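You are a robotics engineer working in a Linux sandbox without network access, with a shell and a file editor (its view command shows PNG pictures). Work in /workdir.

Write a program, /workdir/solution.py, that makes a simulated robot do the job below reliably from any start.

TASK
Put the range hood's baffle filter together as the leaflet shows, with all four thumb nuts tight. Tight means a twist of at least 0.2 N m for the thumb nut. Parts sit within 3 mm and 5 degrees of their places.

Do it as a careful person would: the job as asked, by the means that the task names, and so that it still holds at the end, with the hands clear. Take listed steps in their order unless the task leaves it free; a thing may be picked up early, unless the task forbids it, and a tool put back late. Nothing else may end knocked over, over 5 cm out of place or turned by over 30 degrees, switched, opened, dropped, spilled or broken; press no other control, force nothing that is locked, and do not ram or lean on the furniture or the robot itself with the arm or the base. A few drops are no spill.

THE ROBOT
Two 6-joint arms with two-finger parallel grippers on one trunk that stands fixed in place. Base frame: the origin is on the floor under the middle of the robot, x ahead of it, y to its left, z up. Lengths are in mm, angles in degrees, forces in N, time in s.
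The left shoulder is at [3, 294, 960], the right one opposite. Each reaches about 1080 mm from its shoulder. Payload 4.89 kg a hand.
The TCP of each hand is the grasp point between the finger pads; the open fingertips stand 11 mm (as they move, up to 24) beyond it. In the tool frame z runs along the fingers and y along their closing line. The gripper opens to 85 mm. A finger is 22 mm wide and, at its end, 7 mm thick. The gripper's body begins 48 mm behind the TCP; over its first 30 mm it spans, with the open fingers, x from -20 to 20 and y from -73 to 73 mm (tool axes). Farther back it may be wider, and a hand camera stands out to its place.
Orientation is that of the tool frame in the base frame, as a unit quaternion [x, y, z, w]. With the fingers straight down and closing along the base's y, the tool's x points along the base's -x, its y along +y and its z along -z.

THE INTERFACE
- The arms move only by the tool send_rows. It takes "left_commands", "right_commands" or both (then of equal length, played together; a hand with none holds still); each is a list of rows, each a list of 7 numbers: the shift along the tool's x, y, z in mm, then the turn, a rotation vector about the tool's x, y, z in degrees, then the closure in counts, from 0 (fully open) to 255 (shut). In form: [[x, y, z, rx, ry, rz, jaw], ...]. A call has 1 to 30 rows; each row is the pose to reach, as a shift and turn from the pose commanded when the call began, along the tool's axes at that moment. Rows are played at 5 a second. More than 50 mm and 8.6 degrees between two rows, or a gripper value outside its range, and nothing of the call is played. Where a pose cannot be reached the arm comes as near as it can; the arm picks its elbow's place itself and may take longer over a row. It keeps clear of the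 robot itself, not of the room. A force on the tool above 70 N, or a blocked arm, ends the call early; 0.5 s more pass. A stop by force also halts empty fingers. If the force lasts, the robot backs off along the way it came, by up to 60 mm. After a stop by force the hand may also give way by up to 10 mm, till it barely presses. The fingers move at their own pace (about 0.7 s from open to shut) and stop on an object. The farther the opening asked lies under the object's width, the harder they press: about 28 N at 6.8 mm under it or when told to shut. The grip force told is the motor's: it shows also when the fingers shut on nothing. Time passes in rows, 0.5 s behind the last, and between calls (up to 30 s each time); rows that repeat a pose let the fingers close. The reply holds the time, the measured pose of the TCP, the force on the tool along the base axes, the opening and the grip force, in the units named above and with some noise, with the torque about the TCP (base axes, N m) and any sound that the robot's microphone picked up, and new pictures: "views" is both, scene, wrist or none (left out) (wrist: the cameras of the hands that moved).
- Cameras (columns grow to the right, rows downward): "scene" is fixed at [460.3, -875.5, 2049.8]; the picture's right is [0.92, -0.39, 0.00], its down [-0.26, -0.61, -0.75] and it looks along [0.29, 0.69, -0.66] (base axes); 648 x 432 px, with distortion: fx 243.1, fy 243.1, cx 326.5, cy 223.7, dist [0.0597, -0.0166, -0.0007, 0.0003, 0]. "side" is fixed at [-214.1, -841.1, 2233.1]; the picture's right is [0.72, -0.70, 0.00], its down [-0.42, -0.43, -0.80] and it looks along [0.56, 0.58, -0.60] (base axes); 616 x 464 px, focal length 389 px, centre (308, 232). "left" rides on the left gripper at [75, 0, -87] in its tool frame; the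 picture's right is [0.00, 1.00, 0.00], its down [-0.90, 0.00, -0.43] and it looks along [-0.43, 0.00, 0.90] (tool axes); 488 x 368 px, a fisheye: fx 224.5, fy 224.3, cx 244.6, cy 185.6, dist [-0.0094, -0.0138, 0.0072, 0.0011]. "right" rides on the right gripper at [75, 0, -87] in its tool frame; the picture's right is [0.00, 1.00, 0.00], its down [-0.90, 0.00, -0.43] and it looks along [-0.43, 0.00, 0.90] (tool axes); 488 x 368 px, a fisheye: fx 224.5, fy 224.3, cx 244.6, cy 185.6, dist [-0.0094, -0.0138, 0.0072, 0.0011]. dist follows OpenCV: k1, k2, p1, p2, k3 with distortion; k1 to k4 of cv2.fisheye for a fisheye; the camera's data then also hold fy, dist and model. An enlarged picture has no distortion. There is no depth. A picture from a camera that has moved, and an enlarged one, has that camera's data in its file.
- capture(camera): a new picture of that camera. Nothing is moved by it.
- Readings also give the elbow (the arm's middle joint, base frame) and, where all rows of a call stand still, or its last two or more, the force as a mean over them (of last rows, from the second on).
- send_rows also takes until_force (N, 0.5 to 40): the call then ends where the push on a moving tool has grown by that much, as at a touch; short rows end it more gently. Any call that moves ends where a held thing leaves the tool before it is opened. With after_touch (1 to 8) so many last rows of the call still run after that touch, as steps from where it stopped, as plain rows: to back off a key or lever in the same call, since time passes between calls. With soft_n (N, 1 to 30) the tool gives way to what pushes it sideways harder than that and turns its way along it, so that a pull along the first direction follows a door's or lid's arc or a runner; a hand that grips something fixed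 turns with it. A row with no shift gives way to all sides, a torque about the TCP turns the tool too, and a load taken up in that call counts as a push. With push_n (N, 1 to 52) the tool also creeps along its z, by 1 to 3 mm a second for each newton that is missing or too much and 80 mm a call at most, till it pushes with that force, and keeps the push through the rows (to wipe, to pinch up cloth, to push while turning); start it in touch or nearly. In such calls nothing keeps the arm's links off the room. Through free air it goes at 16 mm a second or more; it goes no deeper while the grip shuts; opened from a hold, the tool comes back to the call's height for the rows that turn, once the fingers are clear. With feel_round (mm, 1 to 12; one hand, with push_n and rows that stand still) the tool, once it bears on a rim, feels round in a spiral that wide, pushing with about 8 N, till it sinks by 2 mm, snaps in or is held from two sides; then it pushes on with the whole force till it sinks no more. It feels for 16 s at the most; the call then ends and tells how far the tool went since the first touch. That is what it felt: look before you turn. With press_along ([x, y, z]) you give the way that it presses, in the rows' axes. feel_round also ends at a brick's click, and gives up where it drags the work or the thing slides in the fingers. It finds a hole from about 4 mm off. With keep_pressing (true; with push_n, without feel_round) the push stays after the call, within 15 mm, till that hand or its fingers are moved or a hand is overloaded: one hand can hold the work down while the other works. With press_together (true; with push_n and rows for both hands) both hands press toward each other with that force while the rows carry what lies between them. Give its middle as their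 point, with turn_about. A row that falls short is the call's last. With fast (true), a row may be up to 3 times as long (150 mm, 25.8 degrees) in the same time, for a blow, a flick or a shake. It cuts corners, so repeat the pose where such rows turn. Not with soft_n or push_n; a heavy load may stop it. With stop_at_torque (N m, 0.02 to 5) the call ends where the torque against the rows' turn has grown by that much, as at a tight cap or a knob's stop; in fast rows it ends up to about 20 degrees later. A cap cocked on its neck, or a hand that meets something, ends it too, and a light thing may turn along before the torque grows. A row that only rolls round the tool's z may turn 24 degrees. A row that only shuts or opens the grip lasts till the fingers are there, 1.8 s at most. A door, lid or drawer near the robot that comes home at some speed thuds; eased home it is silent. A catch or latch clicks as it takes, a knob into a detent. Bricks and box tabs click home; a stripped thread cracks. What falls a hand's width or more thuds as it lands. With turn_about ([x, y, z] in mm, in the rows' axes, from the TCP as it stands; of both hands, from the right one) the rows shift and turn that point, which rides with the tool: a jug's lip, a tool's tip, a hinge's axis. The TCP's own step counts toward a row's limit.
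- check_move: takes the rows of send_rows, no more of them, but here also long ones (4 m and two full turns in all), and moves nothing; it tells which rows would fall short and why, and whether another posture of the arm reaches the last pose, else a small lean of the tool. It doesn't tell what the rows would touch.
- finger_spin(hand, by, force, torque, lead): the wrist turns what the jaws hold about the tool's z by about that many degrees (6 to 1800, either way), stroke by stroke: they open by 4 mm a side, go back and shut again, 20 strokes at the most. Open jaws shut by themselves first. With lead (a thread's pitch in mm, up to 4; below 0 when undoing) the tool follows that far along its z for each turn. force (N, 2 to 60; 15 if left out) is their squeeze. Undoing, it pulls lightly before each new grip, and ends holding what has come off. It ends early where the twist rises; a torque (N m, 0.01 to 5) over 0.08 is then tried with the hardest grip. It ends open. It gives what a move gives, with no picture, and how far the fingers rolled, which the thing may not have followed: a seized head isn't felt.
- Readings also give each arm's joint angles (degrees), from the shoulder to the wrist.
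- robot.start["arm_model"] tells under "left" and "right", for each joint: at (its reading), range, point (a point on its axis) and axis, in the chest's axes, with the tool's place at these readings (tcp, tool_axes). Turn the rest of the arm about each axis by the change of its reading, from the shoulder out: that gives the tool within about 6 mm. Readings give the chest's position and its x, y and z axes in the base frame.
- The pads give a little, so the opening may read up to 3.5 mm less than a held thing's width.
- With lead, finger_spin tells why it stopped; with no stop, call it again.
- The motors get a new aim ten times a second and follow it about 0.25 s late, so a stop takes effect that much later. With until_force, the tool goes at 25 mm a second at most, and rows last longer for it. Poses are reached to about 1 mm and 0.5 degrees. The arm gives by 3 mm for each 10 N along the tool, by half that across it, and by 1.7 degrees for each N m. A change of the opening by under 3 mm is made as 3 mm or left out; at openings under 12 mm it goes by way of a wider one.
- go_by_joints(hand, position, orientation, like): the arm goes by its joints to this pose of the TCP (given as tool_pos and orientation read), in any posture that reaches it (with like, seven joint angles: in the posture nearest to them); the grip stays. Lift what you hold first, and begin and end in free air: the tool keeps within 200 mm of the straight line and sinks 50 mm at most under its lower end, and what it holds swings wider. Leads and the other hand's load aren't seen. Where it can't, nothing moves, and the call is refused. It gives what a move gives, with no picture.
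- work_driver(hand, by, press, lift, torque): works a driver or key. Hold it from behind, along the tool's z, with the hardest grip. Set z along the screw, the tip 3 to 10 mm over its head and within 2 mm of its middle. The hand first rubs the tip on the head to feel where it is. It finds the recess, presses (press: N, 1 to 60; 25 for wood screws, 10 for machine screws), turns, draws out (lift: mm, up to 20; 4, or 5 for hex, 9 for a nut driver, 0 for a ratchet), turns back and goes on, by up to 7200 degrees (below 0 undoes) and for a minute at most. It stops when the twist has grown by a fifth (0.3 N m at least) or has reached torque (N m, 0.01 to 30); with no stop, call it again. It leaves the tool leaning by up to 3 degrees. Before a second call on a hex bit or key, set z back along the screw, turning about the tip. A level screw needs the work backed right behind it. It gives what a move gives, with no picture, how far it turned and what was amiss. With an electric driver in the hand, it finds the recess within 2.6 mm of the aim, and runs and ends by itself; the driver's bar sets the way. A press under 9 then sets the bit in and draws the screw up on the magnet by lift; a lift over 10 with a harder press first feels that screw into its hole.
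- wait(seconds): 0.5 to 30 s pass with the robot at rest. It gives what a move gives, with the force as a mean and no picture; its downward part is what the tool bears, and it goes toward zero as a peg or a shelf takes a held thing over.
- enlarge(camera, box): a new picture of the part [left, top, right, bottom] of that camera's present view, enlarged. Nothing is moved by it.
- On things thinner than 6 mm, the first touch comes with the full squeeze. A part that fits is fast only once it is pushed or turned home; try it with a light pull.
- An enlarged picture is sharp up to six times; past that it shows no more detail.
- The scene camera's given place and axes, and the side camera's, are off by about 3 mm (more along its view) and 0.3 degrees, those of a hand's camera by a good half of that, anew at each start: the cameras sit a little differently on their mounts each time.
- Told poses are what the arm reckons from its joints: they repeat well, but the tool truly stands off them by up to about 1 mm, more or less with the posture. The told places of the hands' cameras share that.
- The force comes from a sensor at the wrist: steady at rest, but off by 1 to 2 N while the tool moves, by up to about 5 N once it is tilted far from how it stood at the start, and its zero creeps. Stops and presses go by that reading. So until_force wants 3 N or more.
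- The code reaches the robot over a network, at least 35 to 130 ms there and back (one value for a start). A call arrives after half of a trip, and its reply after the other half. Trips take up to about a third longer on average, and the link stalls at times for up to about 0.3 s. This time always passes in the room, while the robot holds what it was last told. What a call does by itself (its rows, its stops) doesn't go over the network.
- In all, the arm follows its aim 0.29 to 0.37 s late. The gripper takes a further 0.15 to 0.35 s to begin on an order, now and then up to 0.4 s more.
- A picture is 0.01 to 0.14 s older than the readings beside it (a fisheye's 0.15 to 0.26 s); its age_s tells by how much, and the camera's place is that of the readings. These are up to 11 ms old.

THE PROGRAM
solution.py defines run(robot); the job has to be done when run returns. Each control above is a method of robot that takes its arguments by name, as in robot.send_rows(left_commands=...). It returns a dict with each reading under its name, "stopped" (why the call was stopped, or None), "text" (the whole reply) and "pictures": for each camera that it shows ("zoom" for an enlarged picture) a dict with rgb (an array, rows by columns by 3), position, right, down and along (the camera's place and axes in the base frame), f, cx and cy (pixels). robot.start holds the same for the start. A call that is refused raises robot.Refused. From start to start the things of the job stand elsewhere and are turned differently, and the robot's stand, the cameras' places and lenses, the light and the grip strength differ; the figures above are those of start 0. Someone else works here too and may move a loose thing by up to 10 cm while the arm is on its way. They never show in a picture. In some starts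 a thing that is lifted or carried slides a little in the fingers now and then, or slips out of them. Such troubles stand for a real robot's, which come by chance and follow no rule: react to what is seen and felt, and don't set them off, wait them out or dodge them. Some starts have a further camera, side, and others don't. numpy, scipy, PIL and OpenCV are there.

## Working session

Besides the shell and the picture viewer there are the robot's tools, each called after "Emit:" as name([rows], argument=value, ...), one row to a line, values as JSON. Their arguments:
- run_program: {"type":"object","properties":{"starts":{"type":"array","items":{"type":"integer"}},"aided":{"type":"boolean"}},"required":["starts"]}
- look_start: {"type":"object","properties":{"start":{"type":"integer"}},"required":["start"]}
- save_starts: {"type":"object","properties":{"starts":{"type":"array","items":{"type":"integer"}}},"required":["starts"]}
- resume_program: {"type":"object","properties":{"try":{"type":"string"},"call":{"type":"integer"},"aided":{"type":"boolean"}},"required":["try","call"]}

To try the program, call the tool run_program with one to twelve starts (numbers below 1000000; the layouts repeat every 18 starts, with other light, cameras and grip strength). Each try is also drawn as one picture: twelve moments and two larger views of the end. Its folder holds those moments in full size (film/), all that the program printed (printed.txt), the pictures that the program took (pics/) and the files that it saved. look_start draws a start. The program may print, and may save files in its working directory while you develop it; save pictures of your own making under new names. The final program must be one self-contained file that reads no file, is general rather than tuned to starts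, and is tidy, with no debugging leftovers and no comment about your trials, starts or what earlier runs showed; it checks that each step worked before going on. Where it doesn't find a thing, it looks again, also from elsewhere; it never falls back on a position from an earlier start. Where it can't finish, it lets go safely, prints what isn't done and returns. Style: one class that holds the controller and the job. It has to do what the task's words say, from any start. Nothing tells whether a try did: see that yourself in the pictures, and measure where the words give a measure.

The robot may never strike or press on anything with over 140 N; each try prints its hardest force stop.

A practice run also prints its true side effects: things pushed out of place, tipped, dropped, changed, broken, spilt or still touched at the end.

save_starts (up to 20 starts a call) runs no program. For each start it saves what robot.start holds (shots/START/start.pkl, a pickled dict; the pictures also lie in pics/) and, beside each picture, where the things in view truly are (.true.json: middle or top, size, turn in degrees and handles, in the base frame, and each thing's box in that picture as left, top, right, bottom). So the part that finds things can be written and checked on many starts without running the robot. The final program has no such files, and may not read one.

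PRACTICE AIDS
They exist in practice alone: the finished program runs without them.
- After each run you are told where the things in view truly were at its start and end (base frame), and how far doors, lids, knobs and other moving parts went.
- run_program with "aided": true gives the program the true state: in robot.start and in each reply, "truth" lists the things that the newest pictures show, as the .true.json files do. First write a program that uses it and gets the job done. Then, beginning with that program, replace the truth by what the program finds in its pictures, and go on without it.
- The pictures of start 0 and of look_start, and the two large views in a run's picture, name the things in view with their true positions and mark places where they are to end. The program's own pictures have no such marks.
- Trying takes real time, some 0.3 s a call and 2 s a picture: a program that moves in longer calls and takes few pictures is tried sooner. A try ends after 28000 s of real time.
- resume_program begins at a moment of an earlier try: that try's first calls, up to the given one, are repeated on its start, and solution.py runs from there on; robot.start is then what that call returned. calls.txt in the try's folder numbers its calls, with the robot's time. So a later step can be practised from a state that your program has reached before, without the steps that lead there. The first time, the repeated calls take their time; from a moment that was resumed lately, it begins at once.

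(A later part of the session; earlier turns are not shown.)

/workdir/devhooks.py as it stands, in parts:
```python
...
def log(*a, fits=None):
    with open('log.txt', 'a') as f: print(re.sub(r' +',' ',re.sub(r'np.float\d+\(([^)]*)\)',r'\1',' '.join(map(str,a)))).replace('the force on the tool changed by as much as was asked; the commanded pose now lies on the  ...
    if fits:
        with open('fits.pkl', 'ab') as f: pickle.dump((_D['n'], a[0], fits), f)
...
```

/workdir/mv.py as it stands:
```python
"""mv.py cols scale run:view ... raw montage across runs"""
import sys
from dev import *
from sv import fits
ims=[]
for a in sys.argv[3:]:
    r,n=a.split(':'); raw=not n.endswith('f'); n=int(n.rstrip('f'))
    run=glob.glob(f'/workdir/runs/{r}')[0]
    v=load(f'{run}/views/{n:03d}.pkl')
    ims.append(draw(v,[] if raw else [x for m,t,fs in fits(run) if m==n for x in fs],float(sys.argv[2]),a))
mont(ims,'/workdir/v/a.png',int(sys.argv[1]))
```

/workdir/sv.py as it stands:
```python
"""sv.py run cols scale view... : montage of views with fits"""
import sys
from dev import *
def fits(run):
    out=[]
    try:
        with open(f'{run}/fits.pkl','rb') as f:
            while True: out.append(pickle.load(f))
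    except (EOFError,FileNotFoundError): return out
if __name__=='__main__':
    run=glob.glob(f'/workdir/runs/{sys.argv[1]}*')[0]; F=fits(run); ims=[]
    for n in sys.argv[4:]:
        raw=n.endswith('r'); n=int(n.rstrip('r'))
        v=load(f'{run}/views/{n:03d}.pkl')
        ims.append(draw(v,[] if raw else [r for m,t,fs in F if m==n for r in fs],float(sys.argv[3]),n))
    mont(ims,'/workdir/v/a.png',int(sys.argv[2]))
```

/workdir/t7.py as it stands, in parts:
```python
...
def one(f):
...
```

```bash
cd /workdir && python3 - <<'E'
import glob,re
for f in sorted(glob.glob('runs/028_*/log.txt')):
    L=open(f).read().split('\n')
    for i,l in enumerate(L):
        if 'NOTE nograsp' in l:
            j=max(k for k in range(i) if L[k].startswith('pick'))
            print(f[14:16],L[j][:130]); 
            for m in L[max(j+1,i-3):i]: print('     ',re.sub(r' T \[.*?\]','',m)[:210])
print()
for f in sorted(glob.glob('runs/028_*/log.txt')):
    L=open(f).read().split('\n')
    for i,l in enumerate(L):
        if l.startswith(' fallen') and L[i+1].startswith('TRUTH'):
            sc=[float(x) for x in re.findall(r'\[([\d., -]+)\] \w',l)[-1].split(',')]
            t=L[i+1].split(); tilt=t[-3]
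            if tilt!='None' and (int(tilt)>60 or sc[0]<max(sc[1:])+.02): print(f[14:16],sc,'tilt',tilt,'err',t[-1])
E
```

```text
36 pick cover seat [-2.5 0. 30.3 -0. 12. 0. ] 62.2 [ 839.49 -340.97 740.04 0. 0. 4.16]
       view 93
       under 0.78 0.74 [ 0.36 0.46 0.16 0. -0.11 0.01]
       move right [ 837. -341.1 770.3 4.2 12. 0. ] miss [-1.68 -0.09 -5.15 -0.15 0.05 -0.09] F [1.1, -1.3, 1.5] w 44.3 0.1 stopped in row 5 (right hand): TOUCH 959.0 
37 pick cover seat [-0. 0. 28.9 -0. 0. 0. ] 1.0 [ 692.92 -385.74 739.54 0. 0. 1.76]
       move right [ 692.9 -385.7 790.4 1.8 0. 0. ] miss [ 0.21 0.34 -0.26 -0.23 -0. 0.05] F [-0.8, -0.3, -1.1] w 44.5 0.1 None 899.3 
       view 90
       under 0.35 0.12 [ 5.79 2.41 -0. 0. -0.01 0.24]
40 pick trough seat [-0. 0. 28.9 -0. 0. 0. ] 0.5 [690.07 136.54 739.24 0. 0. 9.95]
       move right [690.1 136.5 790.1 10. 0. 0. ] miss [-0.19 0.34 0.44 -0.34 -0.03 -0.03] F [-0.1, -0.2, -0.5] w 43.9 0.1 None 469.2 
       view 42
       under 0.08 0.07 [ 0.39 0.09 0.01 0. -0.01 0.1 ]
40 pick trough seat [-2.5 0. 30.3 -0. 12. 0. ] 68.1 [833.86 -19.87 739.24 0. 0. -0.15]
       view 111
       under 0.7 0.73 [ 0.19 0.01 0.22 -0. -0.17 -0.09]
       move right [831.4 -19.9 769.5 -0.2 12. 0. ] miss [-1.75 -0.04 -5.24 0.21 0.07 -0.06] F [-0.5, -1.4, 0.0] w 44.8 0.2 stopped in row 5 (right hand): TOUCH 1321.1 
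44 pick trough seat [-0. 0. 28.9 -0. 0. 0. ] 4.2 [751.16 98.78 739.94 0. 0. -85.15]
       move right [751.2 98.8 790.8 -85.1 0. 0. ] miss [-0.28 0.02 0.24 0.25 -0.07 -0.09] F [-0.2, 0.4, -0.3] w 44.1 0.0 None 918.9 
       view 75
       under 0.11 0.05 [ 0.76 -0.19 0. 0. -0.01 -0.12]
44 pick cover seat [-2.5 0. 30.3 -0. 12. 0. ] 69.4 [ 781.82 -303.1 739.94 0. 0. -1.68]
       view 177
       under 0.67 0.49 [-0.27 0.22 0.33 -0. -0.22 0.14]
       move right [ 779.3 -303. 770.2 -1.7 12. 0. ] miss [-1.21 0.23 -5.46 -0.2 -0.17 -0.16] F [0.7, -0.1, 0.8] w 43.8 0.1 stopped in row 5 (right hand): TOUCH 2068.2 
50 pick trough seat [-0. 0. 28.9 -0. 0. 0. ] 1.1 [684.24 -1.31 739.34 0. 0. -5.28]
       move right [684.2 -1.3 790.2 -5.3 0. 0. ] miss [-0.26 0.04 -0.46 -0.11 0.01 -0.23] F [0.3, 0.1, 0.3] w 44.4 0.0 None 86.1 
       view 12
       under 0.4 0.1 [ 2.3 -2.97 0.08 -0.01 -0.01 0.01]
52 pick cover seat [-2.5 0. 30.3 -0. 12. 0. ] 51.7 [ 775.39 -350. 741.34 0. 0. -8.42]
       view 137
       under 0.74 0.56 [ 0.05 -0.05 0.24 0. -0.2 -0.03]
       move right [ 772.9 -349.6 771.6 -8.4 12. 0. ] miss [-1.54 0.09 -5.59 0.03 0.03 -0.12] F [0.3, 0.5, 1.2] w 44.0 0.1 stopped in row 5 (right hand): TOUCH 1519.2 
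52 pick cover seat [-24.5 0. 30.3 -0. 12. 0. ] 43.1 [ 776.08 -350.19 741.34 0. 0. -8.41]
       view 139
       under 0.71 0.65 [ 0.69 0.14 0.15 -0.01 -0.13 -0.01]
       move right [ 751.9 -346.6 771.6 -8.4 12. 0. ] miss [-1.31 -0.14 -4.41 -0.05 0.15 0.12] F [0.2, 1.0, 0.6] w 44.3 0.4 stopped in row 5 (right hand): TOUCH 1532.3 
52 pick cover seat [-0. 0. 28.9 -0. 0. 0. ] 63.1 [ 775.84 -350.24 741.34 0. 0. -8.44]
       view 141
       under 0.75 0.62 [ 0.06 0.17 0.3 0. -0.16 0.09]
       move right [ 775.8 -350.2 770.2 -8.4 0. 0. ] miss [-0.4 -0.21 -5.16 -0.11 0.12 -0.3 ] F [-0.3, 0.3, 1.8] w 44.3 0.2 stopped in row 5 (right hand): TOUCH 1545.2 

36 [0.18, 0.26, 0.4] tilt 90 err 1.0
37 [0.15, 0.22] tilt 90 err 99
37 [0.15, 0.2] tilt 90 err 99
37 [0.13, 0.18] tilt 90 err 99
37 [0.14, 0.22] tilt 90 err 99
37 [0.14, 0.19] tilt 90 err 99
37 [0.15, 0.21] tilt 90 err 99
37 [0.14, 0.19] tilt 90 err 99
37 [0.13, 0.17] tilt 90 err 99
37 [0.14, 0.21] tilt 90 err 99
37 [0.17, 0.18] tilt 90 err 99
40 [0.18, 0.17, 0.13] tilt 0 err 99
40 [0.16, 0.15, 0.12] tilt 0 err 99
40 [0.23, 0.24, 0.14] tilt 0 err 335.7
40 [0.43, 0.47, 0.18] tilt 0 err 104.5
43 [0.3, 0.37, 0.15] tilt 180 err 0.5
44 [0.24, 0.25, 0.14] tilt 8 err 7.6
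44 [0.45, 0.49, 0.18] tilt 180 err 3.2
44 [0.22, 0.25, 0.2] tilt 38 err 7.3
44 [0.45, 0.5, 0.2] tilt 180 err 3.0
46 [0.23, 0.23, 0.14] tilt 8 err 10.3
46 [0.14, 0.14, 0.15] tilt 173 err 99
46 [0.17, 0.17, 0.15] tilt 173 err 99
46 [0.39, 0.45, 0.19] tilt 173 err 0.5
46 [0.2, 0.25, 0.15] tilt 139 err 0.8
46 [0.29, 0.37, 0.14] tilt 180 err 1.1
48 [0.31, 0.31, 0.26] tilt 38 err 1.0
51 [0.18, 0.18, 0.15] tilt 0 err 99
51 [0.31, 0.39, 0.15] tilt 180 err 0.7
52 [0.14, 0.17, 0.4] tilt 90 err 2.6
52 [0.34, 0.42, 0.15] tilt 180 err 2.6
```

```bash
cd /workdir && python3 mv.py 3 1.15 028_start37:148 028_start37:149 028_start37:150; grep -A1 fallen runs/028_start37/log.txt | tail -30 | cut -c1-120 | grep -v '^--'
```

```text
 fallen [ 867.85 -199.1 767.56 0.28 0.45 -90.92] [0.15, 0.22] bar_on_edge 0.22
TRUTH [869.0, -199.0, 775.0] -91.0 90 err 99
 fallen [ 873.66 -198.51 767.69 20.17 0.23 -91.21] [0.15, 0.2] bar_on_edge 0.2
TRUTH [869.0, -199.0, 775.0] -91.0 90 err 99
 fallen [ 871.15 -198.5 766.61 -11.8 -0.27 89.35] [0.13, 0.18] bar_on_edge 0.18
TRUTH [869.0, -199.0, 775.0] -91.0 90 err 99
 fallen [ 869.21 -198.94 766.18 0.75 0.5 -90.97] [0.14, 0.22] bar_on_edge 0.22
TRUTH [869.0, -199.0, 775.0] -91.0 90 err 99
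 fallen [ 869.28 -197.05 764.6 2.96 -0.19 -90.75] [0.14, 0.19] bar_on_edge 0.19
TRUTH [869.0, -199.0, 775.0] -91.0 90 err 99
 fallen [ 872.14 -197.57 765.87 -14.55 0.72 89.02] [0.15, 0.21] bar_on_edge 0.21
TRUTH [869.0, -199.0, 775.0] -91.0 90 err 99
 fallen [ 865.19 -197.77 767.28 -9.41 -0.01 -91.19] [0.14, 0.19] bar_on_edge 0.19
TRUTH [869.0, -199.0, 775.0] -91.0 90 err 99
 fallen [ 870.93 -197.4 765.4 10.07 -1.02 -90.99] [0.13, 0.17] bar_on_edge 0.17
TRUTH [869.0, -199.0, 775.0] -91.0 90 err 99
 fallen [ 869.87 -197.92 765.39 3.65 -0.19 -90.92] [0.14, 0.21] bar_on_edge 0.21
TRUTH [869.0, -199.0, 775.0] -91.0 90 err 99
 fallen [ 869.73 -197.9 764.75 5.15 -0.11 -90.81] [0.17, 0.18] bar_on_edge 0.18
TRUTH [869.0, -199.0, 775.0] -91.0 90 err 99
```

View /workdir/v/a.png

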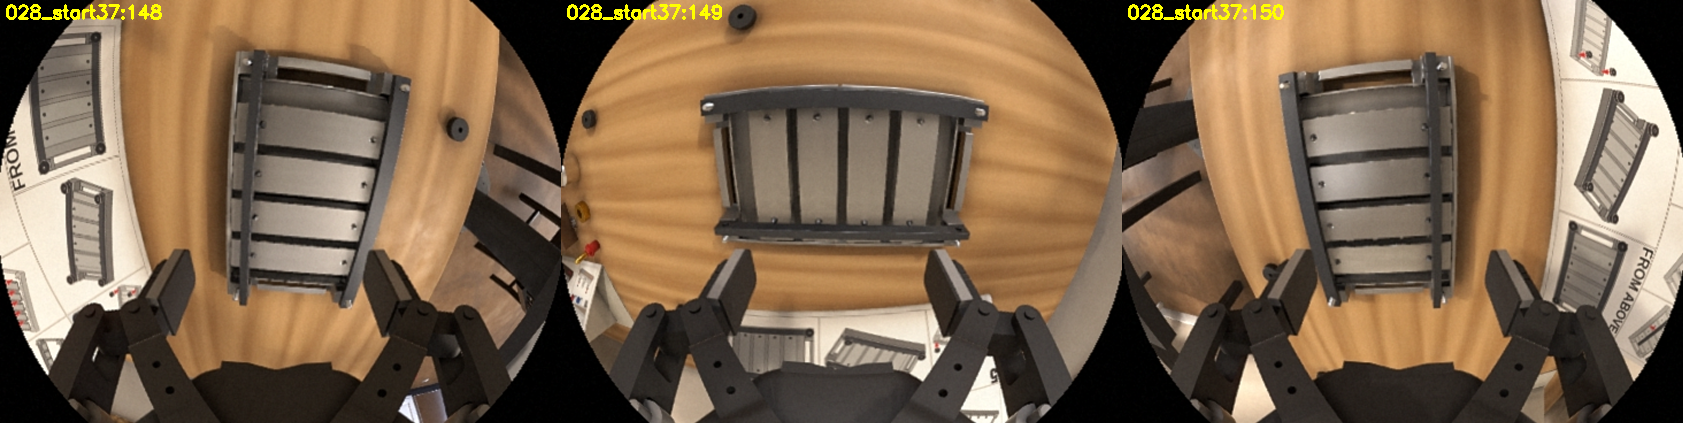

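```bash
cd /workdir && grep -A14 -B12 'view 75$' runs/028_start44/log.txt | grep -v move | cut -c1-140 | head -30; cat > t9.py <<'E'
import sys,resource
sys.argv=sys.argv[:1]
from t7 import *
print('base',resource.getrusage(0).ru_maxrss//1024)
print(one('runs/026_start39/case042.pkl')[3]); print(resource.getrusage(0).ru_maxrss//1024)
E
python3 t9.py
```

```text
 seen trough 0.94 0.42 0.55 [750.2 97.17 741.56 0.03 -0. -85.29]
 seen bar 0.9 0.65 0.64 [ 637.92 -133.54 739.51 0.04 0.01 -86.76]
 seen trough 0.77 0.49 0.58 [888.59 101.41 743.14 0.04 -0.02 -3.28]
 frame 0.58 [-1.39 0.71 0. -0.02 -0.01 -0. ]
 view 74
 seen trough 0.98 0.49 0.59 [751.16 98.78 740.45 -0. 0.01 -85.15]
 seen trough 0.98 0.49 0.6 [888.7 179.06 741.03 0.03 -0.04 -11.71]
 seen trough 0.95 0.42 0.59 [890.62 106.89 740.91 0. -0.01 -2.25]
pick trough seat [-0. 0. 28.9 -0. 0. 0. ] 4.2 [751.16 98.78 739.94 0. 0. -85.15]
 view 75
 under 0.11 0.05 [ 0.76 -0.19 0. 0. -0.01 -0.12]
NOTE nograsp
 view 76
 seen trough 0.98 0.45 0.56 [712.51 185. 741.85 -0.03 0.01 -85.46]
 seen trough 0.94 0.45 0.57 [889.84 103.7 741.14 0.01 0.01 -3.48]
 seen trough 0.78 0.45 0.47 [888.73 176.96 741.37 0.04 0. -11.9 ]
 seen trough 0.69 0.4 0.55 [768.71 300.56 737.49 -0.02 0.01 -0.13]
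 under 0.11 0.07 [ 5.34 3.15 -0.02 0. -0.01 -0.42]
base 96
ok  39/case042 trough tilt 90 z 776 fresh 0 | 0.16 e134 r22; 0.17 e8 r17; *0.37 e2 r1; 28s
779
```

```bash
cd /workdir && wc -l core.py fall.py job.py devhooks.py build.py && cat build.py && cat fall.py
```

```text
  533 core.py
  127 fall.py
  841 job.py
   25 devhooks.py
   14 build.py
 1540 total
import sys,re
mode=sys.argv[1] if len(sys.argv)>1 else 'dev'
core,job=open('/workdir/core.py').read()+'\n'+open('/workdir/fall.py').read(),open('/workdir/job.py').read()
if mode=='final':
    src=core+'\n\n'+job
    src=''.join(l for l in src.splitlines(True) if '#DEV' not in l)
    src=re.sub(r',\n\s*\}\n','}\n',src) if False else src
else:
    hooks=open('/workdir/devhooks.py').read()
    if len(sys.argv)>2 and sys.argv[2]!='-': hooks=hooks.replace('RESUME = None',f'RESUME = {sys.argv[2]!r}')
    src=core+'\n\n'+hooks+'\n\n'+job.replace('        self.prepare()\n','        restore(self) or self.prepare()\n')
    if len(sys.argv)>3: src+='\n\n'+open(sys.argv[3]).read()
open('/workdir/solution.py','w').write(src)
compile(src,'solution.py','exec')

# ---------------------------------------------------------------- finding a part that has fallen

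DIRECTIONS = 12
SEARCH_ROUNDS = {2: (1, 1, 1, 0.7, 0.7), 1: (0.6, 0.5, 0.5, 0.4, 0.4), 0: (0.3, 0.25, 0.2, 0.15, 0.1, 0.1)}  # step sizes by blur


def poses_of(states):
    """Poses from rows of x, y, z, yaw, tilt and roll."""
    poses = np.tile(np.eye(4), (len(states), 1, 1))
    poses[:, :3, :3] = Rotation.from_euler("ZYX", states[:, 3:], degrees=True).as_matrix()
    poses[:, :3, 3] = states[:, :3]
    return poses


@functools.lru_cache(maxsize=None)
def rim_of(shape):
    """A few samples of a shape's outer edges, and points on its plain face. An open channel shows the feet of both walls."""
    length, width, height = SHAPES[shape]["size"] * (0.5, 0.5, 1)
    face = TOP[shape]
    edges = mirrored(SHAPES[shape]["size"], [
        line((0, width, height), (length, width, height), 1, length / 5), line((length, 0, face), (length, width, face), 1.7, width),
        line((0, width, 0), (length, width, 0), 0.8, length / 3, UP if face < height else (0, 1, 0))], np.zeros((0, 2, 3)))["edges"]
    return edges, np.array([(x * (length - 6), y * width, face) for x in (-1, -0.85, -0.3, 0, 0.3, 0.85, 1) for y in (-0.45, 0.45)])


def direction_of(pieces):
    """The nearest of the DIRECTIONS for pieces of line in a picture."""
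    return np.rint(np.arctan2(pieces[..., 1], pieces[..., 0]) * DIRECTIONS / np.pi).astype(int) % DIRECTIONS


def known_edges(view, solids):
    """For each direction, where the picture has edges of the solids."""
    marks = np.zeros((DIRECTIONS, *view["rgb"].shape[:2]), np.uint8)
    for kind, where in solids:
        edges = SHAPES[kind]["edges"]
        edges = edges[(edges[:, 9] > 0) & in_sight(view, apply(where, edges[:, :3]), solids)]
        starts, ends = (project(view, apply(where, edges[:, :3] + reach * edges[:, 3:6])) for reach in (-1.3, 1.3))
        for start, end, direction in zip(np.rint(starts).astype(int), np.rint(ends).astype(int), direction_of(ends - starts)):
            cv2.line(marks[direction], start, end, 1, 3)
    return marks | np.roll(marks, 1, axis=0) | np.roll(marks, -1, axis=0)


def edge_maps(view, solids):
    """For each blur of the search: how strong the picture's new edges are in each direction, and last in any direction."""
    light = view["rgb"].mean(2)
    slopes = np.array([np.gradient(channel) for channel in (light, view["rgb"][..., 0] - view["rgb"][..., 2])])
    slopes /= cv2.blur(light, (9, 9)) + 30
    angles = np.arange(DIRECTIONS) * np.pi / DIRECTIONS
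    across = strength(np.array([np.hypot(*(slopes[:, 0] * np.cos(angle) - slopes[:, 1] * np.sin(angle))) for angle in angles]))
    edges = (across - 0.5 * np.roll(across, DIRECTIONS // 2, axis=0)) * (1 - 0.5 * known_edges(view, solids))
    hidden = (~in_picture(view, np.stack(np.indices(light.shape)[::-1], -1), 2)).astype(np.uint8)
    for box in hand_boxes(view["opening"]):
        corners = project(view, apply(view["tool"], box_points([box])))
        cv2.fillConvexPoly(hidden, cv2.convexHull(corners.astype(np.int32)), 1)
    maps = {}
    for blur in SEARCH_ROUNDS:
        disc = cv2.getStructuringElement(cv2.MORPH_ELLIPSE, (2 * blur + 1,) * 2)
        spread = [cv2.GaussianBlur(cv2.dilate(one, disc), (0, 0), 0.5 + blur / 2) for one in edges]
        maps[blur] = np.where(hidden, 0.2, [*spread, cv2.GaussianBlur(across.max(0), (0, 0), 1.5)])
    return maps


def rim_scores(views, maps, blur, shape, states):
    """For each state of a shape, how well the pictures show its edges round a plain face."""
    edges, plain = rim_of(shape)
    turns, count, total = poses_of(states)[:, :3, :3], len(edges), 0
    points = np.vstack([edges[:, :3] + edges[:, 3:6], edges[:, :3], plain]) @ turns.transpose(0, 2, 1) + states[:, None, :3]
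    for view, layers in zip(views, maps):
        ahead, pixels = np.split(project(view, points), [count], axis=1)
        layer = np.pad(direction_of(ahead - pixels[:, :count]), ((0, 0), (0, len(plain))), constant_values=DIRECTIONS)
        column, row = np.clip(np.rint(pixels), 0, np.array(view["rgb"].shape[1::-1]) - 1).astype(int).transpose(2, 0, 1)
        on_edges, on_face = np.split(layers[blur][layer, row, column], [count], axis=1)
        eye = np.einsum("nij,ni->nj", turns, view["camera"][:3, 3] - states[:, :3])
        weights = edges[:, 9] * (eye @ edges[:, 6:9].T > np.sum(edges[:, :3] * edges[:, 6:9], 1) + 20)
        match = np.sum((on_edges - 0.3) * weights, 1) / edges[:, 9].sum() + 0.3 - 0.5 * on_face.mean(1)
        total += match * np.clip(2 * eye[:, 2] / np.linalg.norm(eye, axis=1), 0, 1)
    return total / len(views)


def resting(shape, places, ground):
    """The states of a shape laid at these places (x, y, yaw) on the highest things under it; ground is a map of heights."""
    along = np.linspace(-1, 1, 12) * (SHAPES[shape]["size"][0] / 2 - 15)
    heading = np.radians(places[:, 2:])
    cells = map_cells(np.stack([places[:, :1] + along * np.cos(heading), places[:, 1:2] + along * np.sin(heading)], -1))
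    heights = ground[cells[..., 1], cells[..., 0]]
    near, far = np.array(list(itertools.product(range(6), range(6, 12)))).T
    slopes = (heights[:, far] - heights[:, near]) / (along[far] - along[near])
    middles = heights[:, near] - slopes * along[near]
    rows, best = np.arange(len(places)), middles.argmax(1)
    return np.c_[places[:, :2], middles[rows, best], places[:, 2], -np.degrees(np.arctan(slopes[rows, best])), np.zeros(len(places))]


def search_rim(views, maps, shape, states, ground, known):
    """The best score for a shape near any of these states, and its pose there.

    It cannot sink into the table or be at one of the known places, and it is unlikely to float over the ground.
    """
    scores = np.concatenate([rim_scores(views, maps, max(SEARCH_ROUNDS), shape, some) for some in np.array_split(states, 40)])
    states = states[np.argsort(-scores)[:3000]]
    states = states[np.sort(np.unique(np.rint(states[:, [0, 1, 3]] / 9), axis=0, return_index=True)[1])[:150]]
    chance, table, count = np.random.default_rng(0), ground.min(), len(states)
    for blur, sizes in SEARCH_ROUNDS.items():
        for size in sizes:
            steps = chance.normal(size=(60, count, 6)) * (chance.random((60, count, 6)) < 0.6)
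            steps[0] = 0
            trials = (states + steps * (3, 3, 5, 2, 4, 8) * size).reshape(-1, 6)
            sag = np.abs(np.sin(np.radians(trials[:, 4:]))) * SHAPES[shape]["size"][:2] / 2
            trials[:, 2] = np.maximum(trials[:, 2], table + sag.sum(1) - 1)
            afloat = trials[:, 2] - sag[:, 1] - resting(shape, trials[:, [0, 1, 3]], ground)[:, 2]
            taken = np.any(np.linalg.norm(trials[:, None, :3] - known, axis=-1) < 7, axis=-1)
            scores = (rim_scores(views, maps, blur, shape, trials) - 0.008 * np.clip(afloat, 0, 10) - taken).reshape(-1, count)
            states, scores = trials[scores.argmax(0) * count + np.arange(count)], scores.max(0)
    return scores.max(), poses_of(states)[scores.argmax()]


def find_fallen(views, kind, middle, radius, ground, solids):
    """The shape and the pose of a part that rests within radius of the middle and is none of the solids; or twice None."""
    offsets = np.arange(-radius, radius + 1, 4.0)
    places = np.stack(np.meshgrid(offsets, offsets, np.arange(-90, 90, 3.0)), -1).reshape(-1, 3)
    places = places[np.hypot(*places[:, :2].T) <= radius] + (*middle[:2], 0)
    maps = [edge_maps(view, solids) for view in views]
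    known = np.array([where[:3, 3] for other, where in solids if other in POSTURES[kind]]).reshape(-1, 3)
    finds = {shape: search_rim(views, maps, shape, resting(shape, places, ground), ground, known) for shape in POSTURES[kind]}
    shape = max(finds, key=lambda name: finds[name][0])
    log('  fallen', show(finds[shape][1]), [round(find[0], 2) for find in finds.values()], shape.replace(' ', '_'), round(finds[shape][0], 2))  #DEV
    return (shape, finds[shape][1]) if finds[shape][0] > 0.22 else (None, None)
```

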